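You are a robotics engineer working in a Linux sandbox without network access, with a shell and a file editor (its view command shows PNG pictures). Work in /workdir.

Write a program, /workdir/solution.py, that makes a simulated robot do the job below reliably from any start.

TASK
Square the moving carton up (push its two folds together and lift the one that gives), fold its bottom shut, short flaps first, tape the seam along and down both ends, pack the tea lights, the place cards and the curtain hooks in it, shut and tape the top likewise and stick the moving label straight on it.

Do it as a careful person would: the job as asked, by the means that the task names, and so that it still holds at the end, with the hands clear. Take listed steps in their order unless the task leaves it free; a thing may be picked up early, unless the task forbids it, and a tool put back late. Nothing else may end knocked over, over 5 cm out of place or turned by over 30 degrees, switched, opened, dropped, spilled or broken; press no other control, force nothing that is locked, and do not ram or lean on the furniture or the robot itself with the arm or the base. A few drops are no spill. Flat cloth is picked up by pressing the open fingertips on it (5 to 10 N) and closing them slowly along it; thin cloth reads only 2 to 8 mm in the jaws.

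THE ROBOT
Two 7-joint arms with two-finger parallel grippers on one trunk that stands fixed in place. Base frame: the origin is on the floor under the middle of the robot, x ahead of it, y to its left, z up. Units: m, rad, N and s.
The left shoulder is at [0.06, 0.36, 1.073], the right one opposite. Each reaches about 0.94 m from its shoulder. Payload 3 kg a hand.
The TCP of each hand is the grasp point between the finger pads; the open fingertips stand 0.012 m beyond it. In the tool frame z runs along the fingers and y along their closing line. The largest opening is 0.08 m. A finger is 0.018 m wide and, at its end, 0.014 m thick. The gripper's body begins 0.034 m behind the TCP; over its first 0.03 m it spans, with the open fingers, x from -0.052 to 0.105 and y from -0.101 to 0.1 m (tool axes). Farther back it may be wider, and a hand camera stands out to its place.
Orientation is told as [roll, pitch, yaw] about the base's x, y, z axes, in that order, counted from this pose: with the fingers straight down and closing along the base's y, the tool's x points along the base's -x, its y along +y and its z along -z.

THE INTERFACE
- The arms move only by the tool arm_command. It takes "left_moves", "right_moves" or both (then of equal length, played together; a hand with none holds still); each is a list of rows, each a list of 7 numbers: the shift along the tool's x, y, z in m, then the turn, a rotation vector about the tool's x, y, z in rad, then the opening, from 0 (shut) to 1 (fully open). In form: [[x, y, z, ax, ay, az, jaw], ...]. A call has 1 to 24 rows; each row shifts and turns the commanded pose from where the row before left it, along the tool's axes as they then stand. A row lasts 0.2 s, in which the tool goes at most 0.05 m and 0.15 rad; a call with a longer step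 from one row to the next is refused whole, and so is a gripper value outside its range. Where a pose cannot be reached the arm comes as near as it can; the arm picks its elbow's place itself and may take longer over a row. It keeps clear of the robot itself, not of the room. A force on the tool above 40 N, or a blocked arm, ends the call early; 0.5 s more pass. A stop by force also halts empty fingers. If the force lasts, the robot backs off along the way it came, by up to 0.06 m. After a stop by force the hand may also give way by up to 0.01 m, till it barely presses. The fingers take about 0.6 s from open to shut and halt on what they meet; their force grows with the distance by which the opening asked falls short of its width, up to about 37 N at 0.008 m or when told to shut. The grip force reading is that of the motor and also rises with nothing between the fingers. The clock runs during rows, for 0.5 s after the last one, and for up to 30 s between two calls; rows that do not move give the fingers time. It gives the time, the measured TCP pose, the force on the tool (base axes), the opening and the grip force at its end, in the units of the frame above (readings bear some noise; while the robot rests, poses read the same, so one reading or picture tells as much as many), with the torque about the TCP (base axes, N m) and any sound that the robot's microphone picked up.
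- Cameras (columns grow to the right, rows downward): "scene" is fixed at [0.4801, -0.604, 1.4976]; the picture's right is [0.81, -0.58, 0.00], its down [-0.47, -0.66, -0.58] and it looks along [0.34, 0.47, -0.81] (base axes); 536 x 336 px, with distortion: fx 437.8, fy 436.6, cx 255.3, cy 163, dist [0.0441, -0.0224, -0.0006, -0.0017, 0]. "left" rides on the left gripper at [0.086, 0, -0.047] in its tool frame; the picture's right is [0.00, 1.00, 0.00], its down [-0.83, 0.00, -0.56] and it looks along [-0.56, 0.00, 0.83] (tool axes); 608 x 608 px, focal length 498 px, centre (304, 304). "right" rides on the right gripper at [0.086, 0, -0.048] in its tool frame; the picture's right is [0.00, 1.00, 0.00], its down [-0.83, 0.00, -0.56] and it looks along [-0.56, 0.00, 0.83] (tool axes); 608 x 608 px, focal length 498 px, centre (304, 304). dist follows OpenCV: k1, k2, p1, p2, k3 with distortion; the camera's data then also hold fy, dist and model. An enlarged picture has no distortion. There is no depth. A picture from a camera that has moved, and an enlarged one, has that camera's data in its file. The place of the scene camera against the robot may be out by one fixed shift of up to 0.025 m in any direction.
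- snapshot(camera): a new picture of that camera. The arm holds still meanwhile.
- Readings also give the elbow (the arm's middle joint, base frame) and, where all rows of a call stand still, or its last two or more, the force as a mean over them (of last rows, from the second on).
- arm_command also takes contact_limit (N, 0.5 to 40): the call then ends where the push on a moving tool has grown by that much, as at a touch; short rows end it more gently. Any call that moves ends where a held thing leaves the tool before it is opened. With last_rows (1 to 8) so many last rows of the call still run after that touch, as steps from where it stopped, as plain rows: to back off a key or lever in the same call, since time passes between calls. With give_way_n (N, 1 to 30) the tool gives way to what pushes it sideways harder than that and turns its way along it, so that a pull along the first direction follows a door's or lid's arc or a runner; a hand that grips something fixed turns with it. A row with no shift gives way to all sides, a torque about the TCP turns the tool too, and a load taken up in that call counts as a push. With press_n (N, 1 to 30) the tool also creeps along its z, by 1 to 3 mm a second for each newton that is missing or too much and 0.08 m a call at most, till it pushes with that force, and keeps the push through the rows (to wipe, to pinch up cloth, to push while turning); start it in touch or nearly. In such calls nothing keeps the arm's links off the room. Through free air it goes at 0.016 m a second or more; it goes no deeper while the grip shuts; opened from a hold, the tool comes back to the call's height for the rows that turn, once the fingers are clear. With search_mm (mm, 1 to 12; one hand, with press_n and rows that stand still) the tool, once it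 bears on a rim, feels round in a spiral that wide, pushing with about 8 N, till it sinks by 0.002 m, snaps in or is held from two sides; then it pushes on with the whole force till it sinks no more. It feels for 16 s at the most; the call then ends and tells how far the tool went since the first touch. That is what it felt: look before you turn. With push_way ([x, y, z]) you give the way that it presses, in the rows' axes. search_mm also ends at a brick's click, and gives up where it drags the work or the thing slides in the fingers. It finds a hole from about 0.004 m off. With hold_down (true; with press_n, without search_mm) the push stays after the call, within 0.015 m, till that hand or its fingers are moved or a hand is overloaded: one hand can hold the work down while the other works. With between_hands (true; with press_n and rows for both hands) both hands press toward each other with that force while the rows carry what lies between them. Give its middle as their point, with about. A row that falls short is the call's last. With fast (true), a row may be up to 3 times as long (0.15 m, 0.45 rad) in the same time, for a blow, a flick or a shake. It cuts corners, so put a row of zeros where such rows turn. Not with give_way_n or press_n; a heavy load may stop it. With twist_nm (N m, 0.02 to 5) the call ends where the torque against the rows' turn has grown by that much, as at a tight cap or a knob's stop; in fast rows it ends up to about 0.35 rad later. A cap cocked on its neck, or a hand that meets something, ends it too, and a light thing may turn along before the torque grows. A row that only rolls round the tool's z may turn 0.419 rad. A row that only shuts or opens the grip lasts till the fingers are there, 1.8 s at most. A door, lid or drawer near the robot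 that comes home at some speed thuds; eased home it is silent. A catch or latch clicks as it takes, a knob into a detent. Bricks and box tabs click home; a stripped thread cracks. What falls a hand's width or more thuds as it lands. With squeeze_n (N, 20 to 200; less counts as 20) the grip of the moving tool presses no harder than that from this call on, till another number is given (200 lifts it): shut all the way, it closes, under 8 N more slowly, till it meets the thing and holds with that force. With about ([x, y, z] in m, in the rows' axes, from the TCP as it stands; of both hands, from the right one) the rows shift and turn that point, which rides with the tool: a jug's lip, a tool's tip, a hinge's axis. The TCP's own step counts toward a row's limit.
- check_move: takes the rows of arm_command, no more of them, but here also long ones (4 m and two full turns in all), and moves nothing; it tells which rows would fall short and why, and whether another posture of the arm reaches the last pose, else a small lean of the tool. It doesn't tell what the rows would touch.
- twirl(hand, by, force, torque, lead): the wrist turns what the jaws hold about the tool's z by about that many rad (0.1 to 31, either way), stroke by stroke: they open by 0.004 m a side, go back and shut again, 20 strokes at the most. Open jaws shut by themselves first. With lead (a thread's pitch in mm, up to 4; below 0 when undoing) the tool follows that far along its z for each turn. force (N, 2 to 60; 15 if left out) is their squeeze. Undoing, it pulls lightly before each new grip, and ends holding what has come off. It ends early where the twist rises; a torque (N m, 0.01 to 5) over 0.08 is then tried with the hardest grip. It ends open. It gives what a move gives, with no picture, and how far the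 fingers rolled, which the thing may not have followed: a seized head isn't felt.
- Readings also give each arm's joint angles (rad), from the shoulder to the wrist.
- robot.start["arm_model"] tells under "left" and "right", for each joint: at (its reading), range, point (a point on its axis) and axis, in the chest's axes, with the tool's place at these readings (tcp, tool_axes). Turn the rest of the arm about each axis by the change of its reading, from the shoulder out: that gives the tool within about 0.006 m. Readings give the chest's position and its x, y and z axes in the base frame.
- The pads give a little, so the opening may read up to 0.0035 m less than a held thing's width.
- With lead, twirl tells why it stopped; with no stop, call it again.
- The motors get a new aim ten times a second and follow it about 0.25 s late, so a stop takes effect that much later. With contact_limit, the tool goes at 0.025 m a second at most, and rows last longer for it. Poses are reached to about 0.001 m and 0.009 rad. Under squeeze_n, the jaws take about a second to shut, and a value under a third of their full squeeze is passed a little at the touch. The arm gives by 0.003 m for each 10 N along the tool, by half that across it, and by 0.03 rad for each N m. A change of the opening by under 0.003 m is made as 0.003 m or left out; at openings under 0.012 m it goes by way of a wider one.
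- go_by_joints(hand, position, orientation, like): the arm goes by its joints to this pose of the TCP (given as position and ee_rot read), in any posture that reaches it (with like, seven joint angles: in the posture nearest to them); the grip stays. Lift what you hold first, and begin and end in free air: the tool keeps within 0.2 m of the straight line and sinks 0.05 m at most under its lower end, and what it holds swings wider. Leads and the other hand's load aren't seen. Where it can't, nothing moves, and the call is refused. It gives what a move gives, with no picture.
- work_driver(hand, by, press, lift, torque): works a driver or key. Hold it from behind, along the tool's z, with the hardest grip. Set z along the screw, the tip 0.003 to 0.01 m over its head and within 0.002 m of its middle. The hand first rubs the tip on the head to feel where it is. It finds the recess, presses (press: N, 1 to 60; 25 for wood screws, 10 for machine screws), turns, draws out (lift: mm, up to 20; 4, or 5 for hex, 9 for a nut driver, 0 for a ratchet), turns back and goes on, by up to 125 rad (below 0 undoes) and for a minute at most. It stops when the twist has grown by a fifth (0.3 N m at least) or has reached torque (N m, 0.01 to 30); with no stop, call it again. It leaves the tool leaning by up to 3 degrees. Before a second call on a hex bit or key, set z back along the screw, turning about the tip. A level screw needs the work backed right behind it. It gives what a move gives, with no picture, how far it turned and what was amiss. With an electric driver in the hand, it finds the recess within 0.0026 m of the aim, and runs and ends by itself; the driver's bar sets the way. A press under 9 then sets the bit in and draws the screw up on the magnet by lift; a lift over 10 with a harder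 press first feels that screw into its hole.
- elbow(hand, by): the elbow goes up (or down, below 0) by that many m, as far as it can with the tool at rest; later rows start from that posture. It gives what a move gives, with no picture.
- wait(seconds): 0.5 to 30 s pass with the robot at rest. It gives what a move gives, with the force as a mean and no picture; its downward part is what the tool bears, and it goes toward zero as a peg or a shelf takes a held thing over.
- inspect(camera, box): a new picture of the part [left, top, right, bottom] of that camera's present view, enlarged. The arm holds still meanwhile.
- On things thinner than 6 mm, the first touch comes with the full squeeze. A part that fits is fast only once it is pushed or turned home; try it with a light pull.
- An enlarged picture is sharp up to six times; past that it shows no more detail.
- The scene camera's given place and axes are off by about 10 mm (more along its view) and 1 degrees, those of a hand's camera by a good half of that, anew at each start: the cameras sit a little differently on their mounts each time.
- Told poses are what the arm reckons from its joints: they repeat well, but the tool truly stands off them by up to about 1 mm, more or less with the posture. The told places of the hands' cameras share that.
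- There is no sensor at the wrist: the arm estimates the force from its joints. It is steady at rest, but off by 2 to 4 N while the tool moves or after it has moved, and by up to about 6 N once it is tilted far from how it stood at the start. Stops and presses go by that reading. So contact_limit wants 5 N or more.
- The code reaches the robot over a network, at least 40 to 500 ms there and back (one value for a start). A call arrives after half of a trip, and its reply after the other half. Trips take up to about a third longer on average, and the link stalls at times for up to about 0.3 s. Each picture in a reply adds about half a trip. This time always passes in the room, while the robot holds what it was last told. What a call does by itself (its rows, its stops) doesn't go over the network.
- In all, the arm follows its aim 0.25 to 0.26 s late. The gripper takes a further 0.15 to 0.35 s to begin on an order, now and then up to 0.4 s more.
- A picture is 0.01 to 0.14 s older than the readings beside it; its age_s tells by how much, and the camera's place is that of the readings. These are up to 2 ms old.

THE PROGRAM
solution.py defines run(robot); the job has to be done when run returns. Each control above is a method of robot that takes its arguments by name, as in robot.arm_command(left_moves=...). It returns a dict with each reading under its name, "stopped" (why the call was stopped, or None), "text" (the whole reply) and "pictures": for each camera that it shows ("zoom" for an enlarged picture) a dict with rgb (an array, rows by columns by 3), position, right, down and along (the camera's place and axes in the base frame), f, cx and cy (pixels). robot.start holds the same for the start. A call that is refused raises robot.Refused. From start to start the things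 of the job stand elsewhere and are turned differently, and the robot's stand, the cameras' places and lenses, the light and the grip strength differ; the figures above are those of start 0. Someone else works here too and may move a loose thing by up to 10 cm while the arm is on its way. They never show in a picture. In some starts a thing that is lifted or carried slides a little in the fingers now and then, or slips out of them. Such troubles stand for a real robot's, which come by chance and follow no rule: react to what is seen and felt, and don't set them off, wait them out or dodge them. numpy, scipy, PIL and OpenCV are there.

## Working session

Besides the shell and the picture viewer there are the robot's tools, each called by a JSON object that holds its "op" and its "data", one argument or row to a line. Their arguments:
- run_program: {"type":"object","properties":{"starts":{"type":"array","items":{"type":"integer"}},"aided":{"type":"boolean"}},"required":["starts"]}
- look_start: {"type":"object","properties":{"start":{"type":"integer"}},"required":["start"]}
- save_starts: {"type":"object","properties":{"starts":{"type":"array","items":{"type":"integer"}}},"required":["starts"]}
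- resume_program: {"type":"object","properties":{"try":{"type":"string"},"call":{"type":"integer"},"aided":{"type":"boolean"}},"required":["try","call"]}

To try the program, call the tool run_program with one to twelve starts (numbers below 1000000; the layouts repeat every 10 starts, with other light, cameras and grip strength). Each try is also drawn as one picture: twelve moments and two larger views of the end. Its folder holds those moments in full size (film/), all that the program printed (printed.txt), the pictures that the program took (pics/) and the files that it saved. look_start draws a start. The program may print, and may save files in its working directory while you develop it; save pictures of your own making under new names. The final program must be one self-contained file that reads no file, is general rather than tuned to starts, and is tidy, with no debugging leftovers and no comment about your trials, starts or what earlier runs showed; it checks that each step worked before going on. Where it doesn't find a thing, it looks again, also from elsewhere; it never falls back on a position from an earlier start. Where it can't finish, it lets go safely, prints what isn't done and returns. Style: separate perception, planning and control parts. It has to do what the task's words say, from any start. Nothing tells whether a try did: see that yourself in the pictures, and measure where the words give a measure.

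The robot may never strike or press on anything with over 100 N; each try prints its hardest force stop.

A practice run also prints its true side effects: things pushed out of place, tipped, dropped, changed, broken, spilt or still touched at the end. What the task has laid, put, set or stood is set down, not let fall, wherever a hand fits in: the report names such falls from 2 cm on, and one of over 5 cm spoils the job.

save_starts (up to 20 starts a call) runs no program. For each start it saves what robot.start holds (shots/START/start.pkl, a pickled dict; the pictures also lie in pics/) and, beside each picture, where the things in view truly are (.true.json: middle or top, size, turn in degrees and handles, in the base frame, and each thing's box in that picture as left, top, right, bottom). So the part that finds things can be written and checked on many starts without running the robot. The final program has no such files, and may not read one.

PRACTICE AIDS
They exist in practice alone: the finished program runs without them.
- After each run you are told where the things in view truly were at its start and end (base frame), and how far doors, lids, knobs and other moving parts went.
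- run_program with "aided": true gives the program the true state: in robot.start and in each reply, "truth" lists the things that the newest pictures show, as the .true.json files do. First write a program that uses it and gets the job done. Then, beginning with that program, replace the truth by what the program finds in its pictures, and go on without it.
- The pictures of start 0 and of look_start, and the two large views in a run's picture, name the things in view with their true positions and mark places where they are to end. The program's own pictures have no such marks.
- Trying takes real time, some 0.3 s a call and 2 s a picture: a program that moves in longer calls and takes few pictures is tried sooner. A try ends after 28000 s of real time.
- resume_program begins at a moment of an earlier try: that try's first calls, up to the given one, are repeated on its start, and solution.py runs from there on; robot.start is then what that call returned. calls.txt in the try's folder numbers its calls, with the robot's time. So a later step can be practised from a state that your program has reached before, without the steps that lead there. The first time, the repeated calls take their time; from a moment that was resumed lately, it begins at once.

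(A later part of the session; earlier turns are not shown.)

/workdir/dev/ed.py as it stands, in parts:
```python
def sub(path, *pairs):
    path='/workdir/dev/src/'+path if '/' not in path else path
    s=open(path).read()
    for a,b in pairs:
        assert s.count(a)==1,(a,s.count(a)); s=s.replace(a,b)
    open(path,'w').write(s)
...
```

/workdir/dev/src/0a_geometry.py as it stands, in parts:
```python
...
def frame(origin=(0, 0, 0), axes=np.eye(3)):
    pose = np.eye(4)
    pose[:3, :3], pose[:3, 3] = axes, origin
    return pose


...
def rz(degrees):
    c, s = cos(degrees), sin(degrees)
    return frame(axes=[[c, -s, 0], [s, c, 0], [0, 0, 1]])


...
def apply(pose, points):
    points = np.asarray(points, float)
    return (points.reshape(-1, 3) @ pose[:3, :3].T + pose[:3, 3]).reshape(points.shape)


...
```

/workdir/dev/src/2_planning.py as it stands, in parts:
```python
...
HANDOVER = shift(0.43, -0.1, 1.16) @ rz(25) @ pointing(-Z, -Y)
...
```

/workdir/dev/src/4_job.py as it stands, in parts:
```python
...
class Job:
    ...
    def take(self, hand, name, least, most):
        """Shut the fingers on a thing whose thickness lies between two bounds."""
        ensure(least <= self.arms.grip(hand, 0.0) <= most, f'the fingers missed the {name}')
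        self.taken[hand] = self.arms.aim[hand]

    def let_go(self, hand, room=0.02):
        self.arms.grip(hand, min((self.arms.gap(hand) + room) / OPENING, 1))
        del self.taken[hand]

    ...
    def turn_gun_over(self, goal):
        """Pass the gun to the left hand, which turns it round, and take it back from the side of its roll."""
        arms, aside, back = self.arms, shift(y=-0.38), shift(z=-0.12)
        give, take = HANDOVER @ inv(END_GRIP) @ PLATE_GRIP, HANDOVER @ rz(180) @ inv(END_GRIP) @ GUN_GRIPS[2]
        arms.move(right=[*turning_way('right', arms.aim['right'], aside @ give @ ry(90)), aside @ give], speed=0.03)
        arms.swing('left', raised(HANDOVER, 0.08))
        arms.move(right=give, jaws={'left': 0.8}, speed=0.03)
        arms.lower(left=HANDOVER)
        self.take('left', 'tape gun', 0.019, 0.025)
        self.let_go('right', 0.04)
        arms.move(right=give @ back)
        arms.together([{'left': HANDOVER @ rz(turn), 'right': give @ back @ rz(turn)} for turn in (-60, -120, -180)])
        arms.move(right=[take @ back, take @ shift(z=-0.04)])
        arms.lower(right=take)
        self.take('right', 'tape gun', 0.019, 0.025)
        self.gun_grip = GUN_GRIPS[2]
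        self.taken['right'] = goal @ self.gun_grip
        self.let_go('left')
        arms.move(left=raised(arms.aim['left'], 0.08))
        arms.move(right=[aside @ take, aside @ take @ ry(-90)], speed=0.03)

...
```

```bash
cd /workdir && cat dev/src/2_planning.py
```

```text
# ---------------------------------------------------------------------------
# Planning
# ---------------------------------------------------------------------------

TABLE_BOX = box_from(np.eye(4), (0, 2), (-1, 1), (0, TABLE))


def down(camera_side):
    """The tool with its fingertips at the origin, pointing down."""
    return pointing(-Z, camera_side) @ shift(z=-TIP)


def fingertips(face, x, y, height, lean=0.0, camera_side=Y):
    """The fingertips at a point over a face, the wrist leaning toward the face's +y."""
    return face @ shift(x, y, height) @ rx(-lean) @ down(camera_side)


def raised(pose, height):
    return shift(z=height) @ pose


def viewpoint(target, azimuth, pitch, distance):
    """The tool pose from which the hand's camera looks at a target."""
    camera = frame(target) @ rz(azimuth) @ ry(pitch) @ shift(-distance) @ ry(90) @ rz(90)
    return camera @ inv(CAMERA)


def reach_margin(hand, pose):
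    """By how much the arm could stretch further at a pose."""
    wrist = apply(pose, (0, 0, -0.21)) - SHOULDER[hand]
    along = wrist @ pose[:3, 2]
    return 0.719 - np.hypot(along, norm(wrist - along * pose[:3, 2]) - 0.088)


def vantage(hand, target, azimuth, pitch):
    """A viewpoint on the hand's own side, drawn back as far as the arm needs."""
    poses = [viewpoint(target, -azimuth * SIDE[hand], pitch, distance) for distance in span(0.5, 0.7, 0.02)]
    return max(poses, key=lambda pose: min(reach_margin(hand, pose), 0.04))


def points_down(pose):
    return pose[2, 2] < -0.7


def wrist_angle(hand, pose):
    """How far the arm must turn a hand that points down; the two arms mirror each other."""
    back = SHOULDER[hand] - place(pose)
    return (SIDE[hand] * (heading(pose) - np.degrees(np.arctan2(back[1], back[0]))) + 195) % 360 - 195


def wrist_can_turn(hand, pose):
    return -172 < wrist_angle(hand, pose) < 150


def turning_way(hand, start, goal):
    """Waypoints for a hand that points down, turning the way that its last joint allows."""
    turn = wrap(heading(goal) - heading(start))
    turn += 360 * round((SIDE[hand] * (wrist_angle(hand, goal) - wrist_angle(hand, start)) - turn) / 360)
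    unturned = goal.copy()
    unturned[:3, :3] = rz(-turn)[:3, :3] @ goal[:3, :3]
    way = [between(start, unturned, share) for share in (1 / 3, 2 / 3)]
    return [frame(place(pose), rz(turn * share)[:3, :3] @ pose[:3, :3]) for pose, share in zip(way, (1 / 3, 2 / 3))] + [goal]


def skin(boxes, step=0.012):
    """Points on the surfaces of boxes."""
    points = []
    for box in boxes:
        half = np.array(box.size) / 2
        grid = np.stack(np.meshgrid(*(span(-h, h, step) for h in half)), axis=-1).reshape(-1, 3)
        points.append(apply(box.pose, grid[(np.abs(grid) > half - 1e-6).any(axis=1)]))
    return np.vstack(points)


def clearance(points, obstacles):
    middle = points.mean(axis=0)
    radius = norm(points - middle, axis=1).max()
    near = [box for box in obstacles if box.distance(middle) < radius + 0.05]
    return min([0.05] + [box.distance(points).min() for box in near])


def best_of(candidates, cost, margins):
    """The candidate whose cost plus shortfall of margins is least; margins come cheapest first."""
    best, least = None, np.inf
    for candidate in sorted(candidates, key=cost):
        total = cost(candidate)
        if total >= least:
            break
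        for margin in margins(candidate):
            total += 1000 * min(margin, 0) ** 2 - min(margin, 0)
            if total >= least:
                break
        else:
            best, least = candidate, total
    return best


HAND = skin(hand_boxes(np.eye(4), 0.048))
SHEET = skin([box_from(np.eye(4), (-STANDING, STANDING), (-FLAT_WIDTH / 2, FLAT_WIDTH / 2), (0.004, 0.004))])
FOOTPRINT = skin([box_from(np.eye(4), (-0.185, 0.185), (-0.085, 0.085), (0.004, 0.004)),
                  box_from(np.eye(4), (-0.15, 0.15), (-0.14, 0.14), (0.004, 0.004))], 0.02)


# -- squaring up

SQUEEZED, PINCHED, FIRM, RELEASED = 0.364, 0.347, 0.009, 0.273
OVERFOLD, ROLLING_HEIGHT = 135, 0.245

# Arguments of rocking_grip: the folds are pushed well past square, since the carton springs back.
OPENING_STATIONS = ((45, 0, 9, 15, 0.012), (50, 0.5, 15, 25, 0.01), (55, 1, 28, 35, 0.009),
                    (66, 1, 40, 45, 0.008, -0.008), (85, 1, 50, 50, 0.003, -0.02), (95, 1, 60, 60, 0.002, -0.02),
                    (105, 1, 88, 88, 0.002, -0.02, 0.004), (105, 1, 88, 88, 0.002, -0.02, 0.009),
                    (120, 1, 88, 88, 0.002, -0.02, 0.009), (OVERFOLD, 1, 88, 88, 0, -0.02, 0.009),
                    (OVERFOLD, 1, 88, 88, FIRM, -0.02, 0.009))


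def fold_grip(middle, length, rise, left_lean, right_lean, roll=0.0):
    """Both hands, each with an edge of its fingertips on one of the carton's two folds."""
    half = np.array([0, cos(rise), -sin(rise)]) * length / 2
    return {'left': middle @ ry(roll) @ frame(half) @ rx(-left_lean) @ down(Y) @ shift(FINGER),
            'right': middle @ frame(-half) @ ry(0.69 * roll) @ rx(right_lean) @ down(Y) @ shift(-FINGER)}


def flat_grip(flat, width, lift=0.0, height=0.0):
    """The hands at the folds of the flat carton, the right one lifted."""
    left, right = 0.0036 + height, 0.0078 + height + lift
    rise = np.degrees(np.arctan2(right - left, width))
    return fold_grip(flat @ shift(z=(left + right) / 2), np.hypot(width, right - left), rise, 9, 12)


def diagonal(corner):
    """The distance between the two folds at this angle between the walls."""
    return np.hypot(LENGTH + WIDTH * cos(corner), WIDTH * sin(corner))


def rocking_grip(flat, corner, share, left_lean, right_lean, squeeze, aside=0.0, height=0.0):
    """The hands at the folds of the opening carton, which rocks over its lowest corner.

    The share tells how far the line between the folds has come level.
    """
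    foot = np.array([0, PINCHED / 2 - LENGTH + aside, 0.0036 + 0.002 * share + height])
    tilt = share * np.degrees(np.arcsin(WIDTH * sin(corner) / diagonal(corner)))
    left = foot + LENGTH * np.array([0, cos(tilt), sin(tilt)])
    right = foot + WIDTH * np.array([0, -cos(corner - tilt), sin(corner - tilt)])
    rise = np.degrees(np.arcsin((right[2] - left[2]) / diagonal(corner)))
    return fold_grip(flat @ frame((left + right) / 2), diagonal(corner) - squeeze, rise, left_lean, right_lean)


def level_grip(spot, height, length, roll=90):
    """Both hands level at the folds; at a roll of 90 degrees the carton stands on its flaps."""
    return fold_grip(spot @ shift(z=height), length, 0, 88, 88, roll)


def flat_margins(flat, scene):
    """How well the hands can open the flat carton where it lies, the gun being out of the way."""
    obstacles = scene.obstacles(without='gun')
    grips = [flat_grip(flat, width) for width in (FLAT_WIDTH + 0.011, PINCHED)]
    inside = flat[0, 3] - scene.table_edge
    yield min(inside - 0.035, 0.15 * (inside - 0.06))
    yield 0.001 * (8 - heading(flat))  # turned farther, it brings the left wrist close to its limits
    yield from (0.1 * (grips[0][side][0, 3] - scene.table_edge - 0.05) for side in HANDS)
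    yield from (reach_margin(side, grips[1][side]) - 0.018 for side in HANDS)
    yield reach_margin('right', rocking_grip(flat, *OPENING_STATIONS[6])['right']) - 0.012
    yield clearance(apply(flat, SHEET), obstacles) - 0.012
    yield from (clearance(apply(grip[side], HAND), obstacles) - 0.016 for grip in grips for side in HANDS)


def plan_flat_place(flat, scene):
    """Where near its present place the flat carton can be opened; it turns only as it travels."""
    def moved(change):
        return shift(*change[:2]) @ flat @ rz(change[2])

    changes = [change for change in itertools.product(span(-0.18, 0.06, 0.01), span(-0.1, 0.14, 0.01), span(-25, 25, 5))
               if 0.003 * abs(change[2]) <= np.hypot(*change[:2])]
    return moved(best_of(changes, lambda change: 0.03 * np.hypot(*change[:2]) + 2e-4 * abs(change[2]),
                         lambda change: flat_margins(moved(change), scene)))


def plan_standing_spot(work, scene):
    """Where the carton is set down with both hands level at its folds."""
    obstacles = scene.obstacles(without='gun')

    def spot(change):
        return shift(*change[:2]) @ frame(place(work)) @ rz(change[2])

    def margins(change):
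        grips = [level_grip(spot(change), STANDING, length) for length in (diagonal(OVERFOLD), RELEASED + 0.01)]
        yield spot(change)[0, 3] - scene.table_edge - 0.07
        yield from (reach_margin(side, grip[side]) - 0.015 for side in HANDS for grip in grips)
        yield clearance(apply(spot(change), FOOTPRINT), obstacles) - 0.015
        yield from (clearance(apply(grip[side], HAND), obstacles) - 0.025 for side in HANDS for grip in grips)

    changes = itertools.product(span(-0.04, 0.04, 0.02), span(-0.16, 0.1, 0.01), span(-10, 20, 5))
    return spot(best_of(changes, lambda c: 0.02 * np.hypot(*c[:2]) + 1e-4 * abs(c[2]), margins))


def plan_gun_place(scene, flats, spot, work):
    """Where the gun leaves room for the carton and for the right hand beside it."""
    grips = [flat_grip(flats[-1], FLAT_WIDTH + 0.02), level_grip(spot, STANDING, RELEASED + 0.01),
             *(wall_grip(work, roll, 0, 0.03, True) for roll in (90, 135, 180))]
    points = np.vstack([apply(spot, FOOTPRINT), *(apply(flat, SHEET) for flat in flats),
                        *(apply(grip['right'], HAND) for grip in grips)])

    def margins(change):
        gun = shift(*change) @ scene.gun
        yield apply(gun, (*ROLL_CENTRE, 0))[0] - scene.table_edge - 0.12
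        yield from (reach_margin('right', raised(gun @ GUN_GRIP, height)) - 0.025 for height in (0, 0.2))
        yield clearance(points, gun_boxes(gun)) - 0.018

    changes = itertools.product(span(-0.06, 0, 0.02), span(-0.18, 0, 0.01))
    return shift(*best_of(changes, lambda change: 0.02 * np.hypot(*change), margins)) @ scene.gun


# -- flaps

def crease_path(carton, flap):
    """Shut fingertips that ride on a short flap's free edge and fold it in; they also pin the carton."""
    hinge = carton.wall(flap)[0] @ shift(z=SHORT_HINGE)
    axes = frame(axes=carton.pose[:3, :3]) @ rx(25) @ down(Y)

    def at(angle, radius=FLAP - 0.0045):
        return frame(apply(hinge, (0, radius * sin(angle), radius * cos(angle) + 0.004 * sin(angle) + 0.004))) @ axes

    arc = [at(angle) for angle in span(carton.upper[flap], 100, 5)]
    above = raised(arc[0], carton.face[2, 3] + 0.15 - arc[0][2, 3])
    return [above, raised(arc[0], 0.012)], arc


def short_flap_hold(face, height=-0.001):
    """The open right hand on the free edges of both short flaps."""
    return fingertips(face, 0, -0.004, height, -27)


def long_flap_push(face, hand, angle):
    """A nearly level hand on the outside of the long flap on its side."""
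    radius = np.interp(angle, (0, 45, 60, 75), (0.074, 0.055, 0.052, 0.048))
    across = WIDTH / 2 + 0.001 - radius * sin(angle) + 0.002 * cos(angle)
    height = 0.002 + radius * cos(angle) + 0.010 * sin(angle)
    return fingertips(face, 0, SIDE[hand] * across, height, SIDE[hand] * np.interp(angle, (60, 88), (80, 70)))


def long_flap_press(face, angle, off=0.0):
    """The left hand's fingertips flat on the outside of the left long flap."""
    lean = max(90 - angle, 15)
    off += PLY / 2 + FINGER * sin(lean + angle - 90)
    return fingertips(face, -0.045, WIDTH / 2 - 0.062 * sin(angle) + off * cos(angle),
                      LONG_HINGE - FACE + 0.062 * cos(angle) + off * sin(angle), lean)


def beside_long_flap(face, hand):
    """The way of a hand from above to the outside of its long flap."""
    upright = long_flap_push(face, hand, 0)
    return [shift(0, SIDE[hand] * 0.05, 0.12) @ upright, shift(y=SIDE[hand] * 0.05) @ upright]


def long_flap_hold(face, angle, extra=0.0):
    """The left hand and its jaw across the seam at the near end, a finger on each long flap."""
    pose = face @ shift(-0.075, 0, 0.008 + 0.067 * cos(angle) + extra) @ ry(-25) @ down(-X)
    return pose, min(1.0, (WIDTH + 0.002 - 0.134 * sin(angle)) / OPENING)


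def side_hold(face, height):
    """The left hand on the left long flap, beside the path of the tape gun."""
    return fingertips(face, -0.02, 0.06, height + 0.003, 23)


def splay_grip(face, across, height):
    return {hand: fingertips(face, -0.015, SIDE[hand] * across, height, SIDE[hand] * 20, SIDE[hand] * Y)
            for hand in HANDS}


# -- taping

# Grips on the gun's handle, the first being that for taping.
GUN_GRIPS = [shift(*GRIP_SPOT) @ shift(y=-back) @ rx(lean) @ pointing(-Z, -Y) @ rz(turn)
             for back in (0, 0.025) for lean in (12, 0) for turn in (0, 180)]
GUN_GRIP = GUN_GRIPS[0]

# To turn the gun over, the hands pass it between them as it hangs in front of the table.
PLATE_GRIP = shift(*GRIP_SPOT) @ shift(y=-0.02) @ pointing(Z, Y)
END_GRIP = shift(*GRIP_SPOT) @ shift(y=-0.09) @ pointing(Y, -Z)
HANDOVER = shift(0.43, -0.1, 1.16) @ rz(25) @ pointing(-Z, -Y)


def can_take_gun(gun, grip, obstacles=()):
    """Whether the right hand gets at the gun with a grip, and can lift it."""
    poses = [raised(gun @ grip, height) for height in span(0, 0.2, 0.05)]
    return (wrist_can_turn('right', poses[0]) and min(reach_margin('right', pose) for pose in poses) > 0.008
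            and min(clearance(apply(pose, HAND), [*obstacles, *gun_boxes(gun)]) for pose in poses) > 0.004)


def gun_at(face, x, height, slant):
    """The gun over the seam, its roller at (x, height), the handle slanting up toward the robot."""
    return face @ shift(x, 0, height) @ ry(slant) @ frame(axes=np.column_stack([-Z, X, -Y]))


END = (LENGTH + PLY) / 2 + ROLLER_RADIUS
TOP = CLOSED - FACE + ROLLER_RADIUS
LEG = -0.048
UPRIGHT, LOW = 87.5, 28

# Stations of the roller: x, height and slant. Where they lie in the carton, the give of arm and grip presses the tape on.
TAPE_APPROACH = (END + 0.012, 0.04, UPRIGHT), (END + 0.008, LEG, UPRIGHT)
TAPE_START = [(END - 0.014, LEG, UPRIGHT)]
TAPE_FAR_END = [(END - 0.016, LEG / 2, UPRIGHT)], [(END - 0.018, 0, UPRIGHT)]
TAPE_FAR_EDGE = (END - 0.022, TOP - 0.005, UPRIGHT), (END - 0.04, TOP - 0.008, UPRIGHT), (0.045, TOP - 0.008, 84)
TAPE_SEAM = [(-0.005, TOP - 0.008, 80)], [(-0.055, TOP - 0.008, 80)], [(-0.108, TOP - 0.008, 68)]
TAPE_NEAR_EDGE = (-END - 0.004, TOP - 0.012, 52), (-END - 0.004, -0.008, 34)
TAPE_NEAR_END = (-END + 0.011, -0.008, LOW), (-END + 0.011, -0.03, LOW)
TAPE_STOP = [(-END + 0.011, -0.045, LOW)]
TAPE_PARTING = (-END - 0.012, LEG, 35), (-END - 0.028, LEG + 0.01, 40), (-END - 0.028, 0.08, 40)


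# -- turning over

def rolled(ground, roll, clear=0.0):
    """The carton rolled away from the robot over a place; at roll 0 its open flaps are down."""
    height = (LENGTH + PLY) / 2 * sin(roll) + max(STANDING * cos(roll), -CLOSED * cos(roll))
    return ground @ shift(z=height + clear) @ ry(roll)


def wall_grip(ground, roll, clear, gap, second=False):
    """Both hands level against the long walls, for the first or the second quarter turn."""
    spot = apply(rolled(ground, roll, clear), (-0.05, 0, -0.036 if second else 0.022))
    spin = roll - (180 if second else 45)
    lean = 13 * cos(spin)
    across = (WIDTH + PLY) / 2 + gap + FINGER * abs(sin(lean))
    return {hand: frame(spot, ground[:3, :3]) @ ry(spin) @ shift(y=side * across) @ rx(side * lean)
            @ pointing(-side * Y, Z) @ shift(z=-TIP) for hand, side in SIDE.items()}


# -- packing and labelling

PACK_LEAN, PACK_DEPTH = 15, 0.014

# The hands, turns, leans, tilts and offsets to choose from for a grasp.
STOWING_GRASPS = ['right'], (0, 180), [PACK_LEAN], [0], (0, -0.012, 0.012)
ALL_GRASPS = HANDS, (0, 180), (-35, -25, -15, 0, 15, 25, 35), span(-21, 21, 7), span(-0.022, 0.022, 0.011)
LABEL_LAYING = (0.006, 0.085), (-0.02, 0.064), (-0.033, 0.032), (-0.038, 0.02)


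def in_carton(face, x, height, tilt=0.0, y=0.0):
    """The right hand inside the carton, the fingertips this far over its floor."""
    return face @ shift(x, y, height - FACE - SHORT_HINGE + PLY / 2) @ ry(tilt) @ rx(PACK_LEAN) @ down(Y)


def stow_path(carton, size, under=None):
    """The way of a held pack into the carton: to the near end, or onto a pile of some height in the middle."""
    rest = size[2] - PACK_DEPTH
    if under is None:
        stations = [(0, 0.093, 0), (-0.02, 0.063, 15), (-0.045, 0.048, 32), (-0.047, rest + 0.008, 32)]
    else:
        stations = [(0.002, 0.1, 0), (0.002, under + rest, 0)]
    hand, walls = skin(hand_boxes(np.eye(4), 0.06)), carton.boxes()[:8]
    y = max(span(-0.02, 0.01, 0.002),
            key=lambda y: min(0.008, clearance(apply(in_carton(carton.face, *stations[-1], y), hand), walls[2:4] + walls[6:]))
            - 0.01 * abs(y))
    return [in_carton(carton.face, *station, y) for station in [(0, 0.22, 0), *stations]]


def pack_grasp(pack, turn, lean, tilt=0.0, offset=0.0):
    """A grasp across a pack's width, the wrist leaning away from the camera."""
    top = pack.pose @ rz(turn) @ shift(offset, 0, pack.size[2] / 2 - PACK_DEPTH)
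    return top @ rx(tilt) @ ry(-lean) @ down(X)


def plan_grasp(choices, pack, obstacles, room=0.003):
    """The hand and the pose for the plainest grasp of a pack that is within reach and has room, or None."""
    points = skin(hand_boxes(np.eye(4), pack.size[1] + 0.02))

    def margins(choice):
        hand, pose = choice[0], pack_grasp(pack, *choice[1:])
        yield 0 if wrist_can_turn(hand, pose) else -1
        yield min(reach_margin(hand, pose), reach_margin(hand, raised(pose, 0.18))) - 0.015
        for height in span(0, 0.12, 0.03):
            yield clearance(apply(raised(pose, height), points), obstacles + [TABLE_BOX]) - 0.008

    def cost(choice):
        hand, turn, lean, tilt, offset = choice
        return (1e-3 * (hand == 'right') + 1e-6 * abs(wrap(heading(pack.pose) + turn - 90))
                + 2e-5 * abs(lean) + 1e-5 * tilt ** 2 + 0.03 * abs(offset))

    best = best_of(itertools.product(*choices), cost, margins)
    return (best[0], pack_grasp(pack, *best[1:])) if min(margins(best)) + 0.008 > room else None


def plan_relay(hand, pack, grasp, board, obstacles):
    """A free place on the board where a pack can be put so that the right hand gets at it."""
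    held = inv(pack.pose) @ grasp
    points = skin(hand_boxes(np.eye(4), pack.size[1] + 0.02))

    def placed(spot):
        pose = board.pose @ shift(spot[0], spot[1], (BOARD_SIZE[2] + pack.size[2]) / 2) @ rz(spot[2])
        return Box(pose, pack.size)

    def margins(spot):
        box = placed(spot)
        grasps = (hand, box.pose @ held), ('right', pack_grasp(box, 0 if spot[2] > 0 else 180, PACK_LEAN))
        yield from (0 if wrist_can_turn(*grasp) else -1 for grasp in grasps)
        yield from (reach_margin(side, raised(pose, height)) - 0.022 for side, pose in grasps for height in (0, 0.18))
        yield clearance(skin([box]), obstacles) - 0.015
        for (_, pose), height in itertools.product(grasps, span(0, 0.12, 0.04)):
            yield clearance(apply(raised(pose, height), points), obstacles) - 0.014

    spots = itertools.product(span(-0.145, -0.025, 0.01), span(-0.095, 0.045, 0.01), (90, -90, 60, -120))
    return placed(best_of(spots, lambda spot: 0.005 * (spot[0] + spot[1] + 1) + 2e-4 * (abs(spot[2]) != 90), margins))


def label_grip(surface, x, height, lean=40):
    """The left hand at the near end of a label, one finger over it and one under it."""
    return surface @ shift(x, 0, height) @ ry(-lean) @ down(Y)


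def label_dab(surface, x, height):
    """The right hand's fingertips across a label."""
    return surface @ shift(x, 0, height + 0.003) @ rz(15) @ ry(17) @ down(X)


def plan_work_place(scene):
    """The place on the table where both arms can do every step on the carton."""
    obstacles, hand = scene.obstacles(without='gun'), skin(hand_boxes(np.eye(4), 0.04))
    body = skin([box_from(np.eye(4), (-0.13, 0.13), (-0.085, 0.085), (0.0, 0.05))], 0.02)
    bottom, top = (shift(z=height + FACE) for height in (STANDING, CLOSED))
    grips = [wall_grip(np.eye(4), roll, 0, 0.012, second) for roll, second in
             ((0, False), (90, False), (90, True), (135, True), (180, True))]
    poses = {'left': [long_flap_hold(top, 90)[0], side_hold(top, 0), long_flap_press(top, 90), splay_grip(top, 0.055, 0.06)['left'],
                      label_grip(top @ shift(y=0.04), 0.006, 0.09), *(grip['left'] for grip in grips)],
             'right': [gun_at(top, END + 0.012, LEG, UPRIGHT) @ GUN_GRIP, in_carton(top, -0.047, 0.037, 32),
                       gun_at(bottom, END + 0.012, 0.04, UPRIGHT) @ GUN_GRIP]}

    def ground(spot):
        return shift(*spot[:2], TABLE) @ rz(spot[2])

    def margins(spot):
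        yield spot[0] - 0.085 - scene.table_edge
        reaches = [reach_margin(side, ground(spot) @ pose) for side in HANDS for pose in poses[side]]
        yield from (min(reach - 0.018, 0.25 * (reach - 0.045)) for reach in reaches)
        yield 2 * (clearance(apply(ground(spot), body), obstacles) - 0.045)
        for grip in grips[2:]:
            yield from (2 * (clearance(apply(ground(spot) @ grip[side], hand), obstacles) - 0.01) for side in HANDS)

    spots = itertools.product(span(0.62, 0.74, 0.01), span(-0.4, -0.1, 0.01), span(-15, 10, 2.5))
    return ground(best_of(spots, lambda spot: 0.01 * np.hypot(spot[0] - 0.67, spot[1] + 0.22) + 2e-5 * abs(spot[2]),
                          margins))
```

```bash
cd /workdir && cat dev/ed.py dev/build.py dev/one.py dev/gunlog.py && python3 - <<'E'
exec(open('dev/ed.py').read())
sub('4_job.py',("""        self.take('left', 'tape gun', 0.019, 0.025)
        self.let_go('right', 0.04)""","""        self.take('left', 'tape gun', 0.019, 0.025)
        self.taken['left'] = frame(apply(self.work, (0.05, 0.14, 0.29)), HANDOVER[:3, :3])
        self.let_go('right', 0.04)"""),
("""'right': give @ back @ rz(turn)} for turn in (-60, -120, -180)])""","""'right': give @ back @ rz(-turn)} for turn in (-60, -120, -180)])"""))
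E
python3 dev/build.py from=085_start78:8 call=146 last=10 extra=dev/one.py; ls runs | tail -12
```

```text
def sub(path, *pairs):
    path='/workdir/dev/src/'+path if '/' not in path else path
    s=open(path).read()
    for a,b in pairs:
        assert s.count(a)==1,(a,s.count(a)); s=s.replace(a,b)
    open(path,'w').write(s)
def cut(path, a, b, new):
    path='/workdir/dev/src/'+path if '/' not in path else path
    s=open(path).read(); i=s.index(a); j=s.index(b,i) if b else len(s)
    open(path,'w').write(s[:i]+new+s[j:])
"""build.py [final=1] [from=RUN:STEP] [last=N] [call=N] [extra=file] [snap=func] -> solution.py"""
import sys,glob,pickle,base64
o=dict(a.split('=') for a in sys.argv[1:])
src=''.join(open(f).read().rstrip('\n')+'\n\n\n' for f in sorted(glob.glob('/workdir/dev/src/*.py'))).rstrip('\n')+'\n'
if 'final' not in o:
    state,first,call0='',0,0
    if 'from' in o:
        run,first=o['from'].split(':'); first=int(first); d=sorted(glob.glob('/workdir/runs/%s*'%run))[-1]
        call0,st=pickle.load(open(d+'/rec.pkl','rb'))['states'][first]; state=base64.b64encode(st).decode(); print('resume',d.split('/')[-1],'call',call0)
    call0=int(o.get('call',call0))
    src+='SNAP=%r\n'%o.get('snap','').split(',')+'FIRST,LAST,CALL0=%d,%d,%d\nSTATE=%r\n'%(first,int(o.get('last',99)),call0,state)+open('/workdir/dev/rec.py').read()+open('/workdir/dev/aid.py').read()
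    for f in filter(None,o.get('extra','').split(',')): src+=open(f).read()
open('/workdir/solution.py','w').write(src); exec(compile(src,'solution.py','exec'),{'__name__':'__main__'})
ATTEMPTS = 1
def gun_line(self):
    REC.snapshot(camera='scene'); face = self.carton.face; G = inv(face) @ self.arms.pose('right') @ inv(self.gun_grip)
    line = '     roller est (%.0f %.0f %.0f) slant %.1f gap %.4f' % (*(place(G) * 1000), np.degrees(np.arctan2(-G[2, 1], G[0, 1])), self.arms.gap('right'))
    if REC.fresh.get('red tape gun') == REC.calls:
        t = REC.truth['red tape gun']; h, c = apply(inv(face), t['handles'][0]), apply(inv(face), t['centre'])
        def mk(p): return gun_at(np.eye(4), p[0], p[1], p[2] * 100)
        p = least_squares(lambda p: np.r_[(apply(mk(p), (-0.034, -0.2366, 0)) - h)[[0, 2]], (apply(mk(p), (-0.0512, -0.1431, 0)) - c)[[0, 2]]], [0, 0, 0.6]).x
        line += ' true (%.0f %.0f) slant %.1f' % (p[0] * 1000, p[1] * 1000, p[2] * 100)
    t = REC.truth['moving carton']; print(line, 'c', np.round(t['centre'][:2], 3), t['yaw'], ' ' * 36)
def wrapped(f):
    def roll(self, *a, **k):
        r = f(self, *a, **k); n = len(LOG); gun_line(self); LOG[n:] = [LOG[-1][:-37] + ' F%s %s' % (np.round(self.arms.force('right')).astype(int), r.replace('heard: ', ''))]; return r
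    return roll
Job.draw_gun = wrapped(Job.draw_gun)
resume 085_start78 call 138
096_start53
096_start82
096_start84
096_start85
096_start88
096_start89
096_start96
096_start97
097_start82
098_start78
099_start78
100_start78
```

{"op": "resume_program", "data": {
  "try": "085_start78",
  "call": 146,
  "aided": true
}}

```text
start 78: the program ran to its end; ended at 452 s after 36 calls; force stops 1, the hardest at 40 N; side effects: none; picture: runs/101_start78/film.png
truly, at the start (base frame, m): moving carton middle [0.71, -0.219, 0.742], turned -95.0 degrees; tea lights middle [0.635, 0.021, 0.77], turned -7.0 degrees; moving carton inside top [0.666, -0.215, 0.823], turned -95.0 degrees; place cards middle [0.614, 0.14, 0.764], turned -93.0 degrees; curtain hooks middle [0.699, 0.136, 0.766], turned -84.0 degrees; moving label middle [0.83, 0.088, 0.824], turned -89.0 degrees; moving carton front bottom flap middle [0.619, -0.211, 0.742], turned to 0.0 degrees (shut 90.0, open 0.0); moving carton left bottom flap middle [0.626, -0.181, 0.748], turned to 0.0 degrees (shut 90.0, open 0.0); moving carton back bottom flap middle [0.606, -0.37, 0.751], turned to 0.0 degrees (shut 90.0, open 0.0); moving carton left wall middle [0.713, -0.188, 0.748], turned to 2.0 degrees (shut 90.0, open 0.0); moving carton back wall middle [0.697, -0.378, 0.751], turned to 178.0 degrees (shut 90.0, open 0.0); moving carton left top flap middle [0.8, -0.196, 0.748], turned to 0.0 degrees (shut 90.0, open 0.0); moving carton front top flap middle [0.801, -0.226, 0.742], turned to 0.0 degrees (shut 90.0, open 0.0); moving carton back top flap middle [0.788, -0.386, 0.751], turned to 0.0 degrees (shut 90.0, open 0.0); black felt board middle [0.749, 0.097, 0.744],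 turned -89.0 degrees; label feeder middle [0.856, 0.088, 0.786], turned -89.0 degrees
truly, at the end (base frame, m): moving carton middle [0.772, -0.196, 0.871], turned -159.0 degrees; tea lights middle [0.635, 0.021, 0.77], turned -7.0 degrees; moving carton inside top [0.802, -0.273, 0.916], turned -159.0 degrees; place cards middle [0.614, 0.14, 0.764], turned -93.0 degrees; curtain hooks middle [0.699, 0.136, 0.766], turned -84.0 degrees; moving label middle [0.83, 0.088, 0.824], turned -89.0 degrees; red tape gun middle [0.584, -0.439, 0.767], turned 30.0 degrees; moving carton right wall middle [0.695, -0.314, 0.871], turned to 87.9 degrees (shut 90.0, open 0.0); moving carton right bottom flap middle [0.733, -0.301, 0.919], turned to 88.6 degrees (shut 90.0, open 0.0); moving carton right top flap middle [0.695, -0.314, 0.784], turned to 0.4 degrees (shut 90.0, open 0.0); moving carton back bottom flap middle [0.815, -0.323, 0.95], turned to 46.4 degrees (shut 90.0, open 0.0); moving carton back wall middle [0.826, -0.351, 0.871], turned to 92.1 degrees (shut 90.0, open 0.0); moving carton front bottom flap middle [0.784, -0.226, 0.947], turned to 52.3 degrees (shut 90.0, open 0.0); moving carton front top flap middle [0.772, -0.196, 0.78], turned to 0.1 degrees (shut 90.0, open 0.0); moving carton left bottom flap middle [0.865, -0.247, 0.919], turned to 88.7 degrees (shut 90.0, open 0.0)
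truly, parts that move: moving carton front bottom flap turns from 90 (shut) to 0 (open) degrees: 0 at the start, 0 to 52.7 on the way, 52.3 at the end; moving carton left bottom flap turns from 90 (shut) to 0 (open) degrees: 0 at the start, 0 to 88.8 on the way, 88.7 at the end; moving carton back bottom flap turns from 90 (shut) to 0 (open) degrees: 0 at the start, 0 to 49.8 on the way, 46.4 at the end; moving carton left wall turns from 90 (shut) to 0 (open) degrees: 2 at the start, 2 to 87.8 on the way, 87.8 at the end; moving carton back wall turns from 90 (shut) to 0 (open) degrees: 178 at the start, 92.1 to 178 on the way, 92.1 at the end; moving carton left top flap turns from 90 (shut) to 0 (open) degrees: 0 at the start, 0 to 0 on the way, 0 at the end; moving carton front top flap turns from 90 (shut) to 0 (open) degrees: 0 at the start, 0 to 1.2 on the way, 0.1 at the end; moving carton back top flap turns from 90 (shut) to 0 (open) degrees: 0 at the start, 0 to 0.9 on the way, 0.8 at the end
FAILED | Could not tape the bottom: the fingers missed the tape gun
```

```bash
cd /workdir && cut -c1-260 runs/101_start78/log.txt; cat runs/101_start78/calls.txt | tail -40 | cut -c1-150; cat dev/rec.py dev/aid.py
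```

```text
== 8 tape the bottom (call 146, 371 s)
  tape gun p0 r0.12 s0.02 NOTSEEN err (87 -221 -33.7)
  tape gun p1,2,3 r0.40 s0.39 NOTSEEN err (44 -97 60.0)
  tape gun p1,2,3 r0.40 s0.56 moved (-142 50 -59.6) err (-98 -47 0.4)
  tape gun p4 r0.12 s0.50 moved (0 -0 0.7) err (-98 -48 1.1)
  tape gun p5 r0.12 s0.55 moved (-0 0 -0.7) err (-98 -47 0.4)
   #164 take:1594  gap 0.0220 
   #166 fetch_gun:1785  r F[ 2  0 -7] e[ 0  0 -1] 
   #172 take:1594  gap 0.0000 
   !! #172 the fingers missed the tape gun ['take:1594', 'turn_gun_over:1797', 'fetch_gun:1787'] [-0.3  1.   1.8  1.6 -1.   1.7 -2.8] [-0.2  0.   0.3  2.4  1.3  1.8 -2.4]
Could not tape the bottom: the fingers missed the tape gun
   !! #177 the arm stopped: stopped in row 5 (right hand): the force on the tool passed its limit at 40 N (the readings are from after the stop); the commanded p ['withdraw_gun:1843', 'recover:1534', 'give_up:1540'] [-0.3  1.   1.8  1.6 -0.9  1.8 -2.8] [-1.7  
143 365.6 s arm_command
144 367.4 s arm_command
145 369.0 s arm_command
146 371.2 s arm_command
147 373.2 s arm_command
148 374.5 s go_by_joints
149 374.6 s snapshot
150 376.2 s go_by_joints
151 376.3 s snapshot
152 377.5 s go_by_joints
153 377.5 s snapshot
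154 379.9 s go_by_joints
155 380.0 s snapshot
156 387.3 s go_by_joints
157 387.3 s snapshot
158 388.9 s arm_command
159 389.7 s go_by_joints
160 389.8 s snapshot
161 393.5 s arm_command
162 397.5 s arm_command
163 400.1 s arm_command
164 402.0 s arm_command
165 403.4 s arm_command
166 406.0 s arm_command
167 411.4 s arm_command
168 417.1 s arm_command
169 422.0 s go_by_joints
170 425.2 s arm_command
171 429.0 s arm_command
172 431.4 s arm_command
173 432.9 s arm_command
174 434.1 s arm_command
175 434.9 s arm_command
176 435.6 s arm_command
177 438.7 s arm_command
178 442.4 s arm_command
179 446.2 s arm_command
180 448.4 s arm_command
181 450.6 s arm_command
182 452.1 s arm_command
import pickle
np.set_printoptions(precision=3, suppress=True, linewidth=170)
class Recorder:
    """dev only: logs pictures' places and the truth"""
    def __init__(s, robot):
        s._r = robot; s.start = robot.start; s.Refused = robot.Refused; s.truth = {}; s.log = []; s.calls = 0; s.tag = ''; s.fresh = {}
        s.note(robot.start); s.last = robot.start
    def note(s, r):
        for t in r.get('truth') or []:
            s.truth[t['name'].replace('moving carton ', '')] = t; s.fresh[t['name'].replace('moving carton ', '')] = s.calls
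    def __getattr__(s, name):
        f = getattr(s._r, name)
        def call(**kw):
            r = f(**kw); s.calls += 1; s.note(r)
            if 'left_position' in r: s.last = r
            if name == 'snapshot':
                p = r['pictures'][kw['camera']]
                s.log.append(dict(call=s.calls, tag=s.tag, camera=kw['camera'], position=np.array(p['position']), truth=r.get('truth'), reply={k: v for k, v in s.last.items() if k not in ('pictures', 'truth', 'text', 'arm_model')}))
            return r
        return call
    def save(s, **more):
        pickle.dump(dict(log=s.log, **more), open('rec.pkl', 'wb'))
import base64, traceback, builtins, sys, time
LOG = []
def print(*a, **k): LOG.append(' '.join(map(str, a)))
REC = None
def short(M): return '(%.3f %.3f %.3f|%.0f)' % (*place(M), heading(M))
def tpose(t, d=0): return frame(t['centre']) @ rz(t['yaw'] + d)
def near_yaw(M, guess): return M if guess is None or M[:3, 0] @ guess[:3, 0] > 0 else M @ rz(180)
def err(a, b, per=360): return '(%.0f %.0f %.1f)' % (*((place(a) - place(b))[:2] * 1000), wrap(heading(a) - heading(b), per))
def true_flat():
    F = tpose(REC.truth['moving carton'], 90) @ shift(0, -0.08); F[2, 3] = TABLE; return F
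def true_gun():
    t = REC.truth['red tape gun']
    return frame(t['handles'][0]) @ rz(t['yaw'] - 90) @ shift(0.034, 0.2366)
def true_carton(guess):
    T = REC.truth; t = T['moving carton']; z = t['centre'][2]; bottom_up = z > 0.84
    recent = max(('left wall', 'right wall', 'back wall'), key=lambda k: REC.fresh.get(k, -1))
    th = T[recent]['now'] if recent != 'back wall' else 180 - T[recent]['now']
    if bottom_up:
        F = rz(t['yaw'] + 180); c = np.array(t['centre']) - WIDTH / 2 * apply(F, (cos(th), sin(th), 0))
    else:
        F = rz(wrap(t['yaw'], 180)); c = np.array(t['centre']) - WIDTH / 2 * apply(F, (cos(180 - th), sin(180 - th), 0)); th = 180 - th
    c[2] = TABLE + (STANDING if bottom_up else CLOSED)
    C = Carton(near_yaw(frame(c) @ F, guess.pose), th, guess.upper, guess.lower); up = {}
    for k, f in T.items():
        if k.endswith('bottom flap' if bottom_up else 'top flap') and REC.fresh[k] >= REC.calls - 2:
            up[min(FLAPS, key=lambda i: norm(place(C.wall(i)[0])[:2] - f['pivot'][:2]))] = f['now']
    return C.folded(up), up
def plain(x):
    if isinstance(x, (Box, Carton, Scene)): return (type(x).__name__, {k: plain(v) for k, v in x.__dict__.items()})
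    if isinstance(x, dict): return {k: plain(v) for k, v in x.items()}
    return x
def unplain(x):
    if isinstance(x, tuple) and len(x) == 2 and isinstance(x[0], str): return globals()[x[0]](**{k: unplain(v) for k, v in x[1].items()})
    if isinstance(x, dict): return {k: unplain(v) for k, v in x.items()}
    return x
def told(kind, views, guess, result, **more):
    REC.queries.append(dict(kind=kind, views=[v.index for v in views], guess=pickle.dumps(plain(guess)), result=pickle.dumps(plain(result)), **more))
SHARE = [0]; DEPTH = [0]
_require = require
def require(views, name, shape, others, least):
    SHARE[0] = support(views, shape, others); _require(views, name, shape, others, least)
def pics(views): return 'p' + ','.join(str(v.index) for v in views)
def truth_of(name):
    key = {'flat carton': 'moving carton', 'tape gun': 'red tape gun', 'label': 'moving label'}.get(name, name)
    if key not in REC.truth or REC.fresh[key] < REC.calls - 2: return None
    return true_flat() if name == 'flat carton' else true_gun() if name == 'tape gun' else tpose(REC.truth[key], 90 * (name == 'label'))
_find = find
def find(views, name, guess, reach, turn, *a, **k):
    if DEPTH[0]: return _find(views, name, guess, reach, turn, *a, **k)
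    T = truth_of(name); R = None
    try:
        R = _find(views, name, guess, reach, turn, *a, **k); return R
    except NotSeen:
        if name in LENIENT and reach < 0.02: return guess
        raise
    finally:
        told('find', views, guess, T, name=name, found=R, reach=reach, turn=turn, scale=views[0].rgb.shape[0] / 608)
        print('  %s %s r%.2f s%.2f' % (name, pics(views), reach, SHARE[0]), 'NOTSEEN' if R is None else 'moved ' + err(R, guess, 180), '' if T is None else 'err ' + err(guess if R is None else R, T, 180))
_find_all = find_all
def find_all(views):
    DEPTH[0] += 1
    try: m, S, F = _find_all(views)
    finally: DEPTH[0] -= 1
    told('scene', views, None, S)
    if 'moving label' in REC.truth: print('  scene', 'edge %.3f' % S.table_edge, 'flat', err(F, true_flat()), 'gun', err(S.gun, true_gun()), 'label', err(S.label, tpose(REC.truth['moving label'], 90)), *(err(b.pose, tpose(REC.truth[n]), 180) for n, b in S.packs.items()))
    return m, S, F
_find_carton = find_carton
def find_carton(views, guess):
    C = None
    try: C = _find_carton(views, guess); return C
    finally:
        line = '  carton %s s%.2f ' % (pics(views), SHARE[0]) + ('NOTSEEN' if C is None else '%s moved %s c%.0f %s' % (short(C.pose), err(C.pose, guess.pose), C.corner, np.round(C.upper).astype(int)))
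        T, seen = true_carton(guess) if 'moving carton' in REC.truth else (None, {}); told('carton', views, guess, T, seen=seen, found=plain(C))
        if T is not None:
            c = C or guess; line += ' err %s c%+.0f %s tilt %s' % (err(c.pose, T.pose), c.corner - T.corner, [int(c.upper[i] - seen[i]) if i in seen else '' for i in FLAPS], REC.truth['moving carton']['tilt'])
        print(line)
_find_held_gun = find_held_gun
def find_held_gun(views, guess):
    G = None; T = None
    try: G = _find_held_gun(views, guess); return G
    finally:
        f = lambda G: 'NOTSEEN' if G is None else '%s %.1f' % (np.round(place(inv(guess) @ G) * 1000, 1), np.degrees(turn_between(guess, G))[0])
        if 'red tape gun' in REC.truth:
            t = REC.truth['red tape gun']; mk = lambda p: guess @ shift(-0.034, -0.188 + p[1], p[2]) @ rx(p[0] * 1000) @ shift(0.034, 0.188)
            T = mk(least_squares(lambda p: np.r_[apply(mk(p), (-0.034, -0.2366, 0)) - t['handles'][0], apply(mk(p), (-0.0512, -0.1431, 0)) - t['centre']], np.zeros(3)).x)
        told('held', views, guess, T, found=G); print('  held gun %s s%.2f' % (pics(views), SHARE[0]), f(G), '' if T is None else 'true ' + f(T))
_look = Job.look
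def look(self, *hands, **k):
    views = _look(self, *hands, **k)
    for i, v in enumerate(views): v.index = len(REC.log) - len(views) + i
    return views
Job.look = look
_move = Arms.move
QLO, QHI = np.array([[-2.86234, 2.86234], [-1.72788, 1.72788], [-2.86234, 2.86234], [0.10472, 3.03687], [-2.86234, 2.86234], [-0.57596, 3.12414], [-3.64774, 2.07694]]).T
def move(self, *a, **k):
    f = sys._getframe(1); inner = f.f_code.co_name
    while f.f_code.co_name in ('together', 'grip', 'move', 'lower'): f = f.f_back
    n = len(self.heard); r = None
    try: r = _move(self, *a, **k); return r
    finally:
        line = ' TOUCH' if r else ''
        for h in HANDS:
            F = self.force(h); e = (place(self.pose(h)) - place(self.aim[h])) * 1000
            if norm(F) > 6.5 or norm(e) > 3.5: line += ' %s F%s e%s' % (h[0], np.round(F).astype(int), np.round(e).astype(int))
            q = np.array(self.reply[h + '_joint angles']); m = np.minimum(q - QLO, QHI - q)
            if (h in k or h in (k.get('jaws') or ()) or len(a) == 2) and (m.min() < 0.12 or f.f_code.co_name == 'open_and_stand'): line += ' %s%s q%s' % (h[0], ' LIM%d' % (m.argmin() + 1) if m.min() < 0.12 else '', str(np.round(q, 1)).replace('  ', ' '))
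            if inner == 'grip' and k['jaws'].get(h) == 0: line += ' gap %.4f' % self.gap(h)
        if f.f_code.co_name in SNAP:
            REC.snapshot(camera='scene'); t = REC.truth['moving carton']
            line += ' | p%d c%s y%.0f t%.0f w%s' % (len(REC.log), np.round(t['centre'], 3), t['yaw'], t['tilt'], [round(REC.truth[k]['now']) for k in ('left wall', 'right wall') if REC.fresh.get(k) == REC.calls])
        if line or self.heard[n:]: print('   #%d %s:%d' % (REC.calls + CALL0, f.f_code.co_name, f.f_lineno), line, ' '.join(sorted(set(self.heard[n:].replace('heard:', ' ').replace(',', ' ').split()))))
Arms.move = move
_init = Trouble.__init__
def init(self, *a):
    _init(self, *a); f = sys._getframe(1); st = []
    while f and f.f_code.co_name not in ('persist', 'run'): st.append('%s:%d' % (f.f_code.co_name, f.f_lineno)); f = f.f_back
    if not isinstance(self, NotSeen): print('   !! #%d' % (REC.calls + CALL0), str(a[0])[:150], [s for s in st if not s.startswith(('move', 'together', 'ensure'))][:3], *(np.round(JOB.arms.reply[h + '_joint angles'], 1) for h in HANDS))
Trouble.__init__ = init
STATE_KEYS = ('mount', 'scene', 'flat', 'carton', 'work', 'standing_spot', 'packed', 'gun_home', 'gun_aside', 'gun_grip', 'taken')
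LENIENT = ()
def finale(job): pass
def run(robot):
    global REC, JOB
    REC = Recorder(robot); REC.queries = []; JOB = job = Job(REC); states = {}; ok = True
    if STATE:
        st = pickle.loads(base64.b64decode(STATE)); job.arms.posture = st.pop('posture'); aim = st.pop('aim'); job.arms.aim = {h: aim[h] if apart(aim[h], job.arms.aim[h])[0] < 0.02 else job.arms.aim[h] for h in HANDS}; job.arms.jaw = st.pop('jaw'); REC.truth = {**st.pop('truth'), **REC.truth}; REC.fresh = {k: -9 for k in REC.truth}
        for k, v in st.items(): setattr(job, k, unplain(v))
    def keep(i): states[i] = (REC.calls + CALL0, pickle.dumps(dict({k: plain(getattr(job, k)) for k in STATE_KEYS}, posture=job.arms.posture, aim=job.arms.aim, jaw=job.arms.jaw, truth=REC.truth)))
    try:
        for i, (name, step) in list(enumerate(job.steps()))[FIRST:LAST]:
            if i > FIRST: job.arms.wait(0.5)
            keep(i); REC.tag = name; print('== %d %s (call %d, %.0f s)' % (i, name, REC.calls + CALL0, job.arms.reply['time']))
            ok = job.persist(name, step)
            if not ok: job.give_up(); break
        if ok: job.arms.wait(0.5); keep(min(LAST, 22)); REC.tag = 'finale'; finale(job)
    except Exception as e:
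        ok = False; print('CRASH', repr(e), [(f.name, f.lineno) for f in traceback.extract_tb(e.__traceback__)][1:][-4:])
    REC.save(mount=job.mount, states=states, queries=REC.queries); open('log.txt', 'w').write('\n'.join(LOG) + '\n')
    builtins.print('OK' if ok else 'FAILED', *[l[:90] for l in LOG if l.startswith(('Could', 'CRASH', 'The'))][:5], sep=' | ')
```

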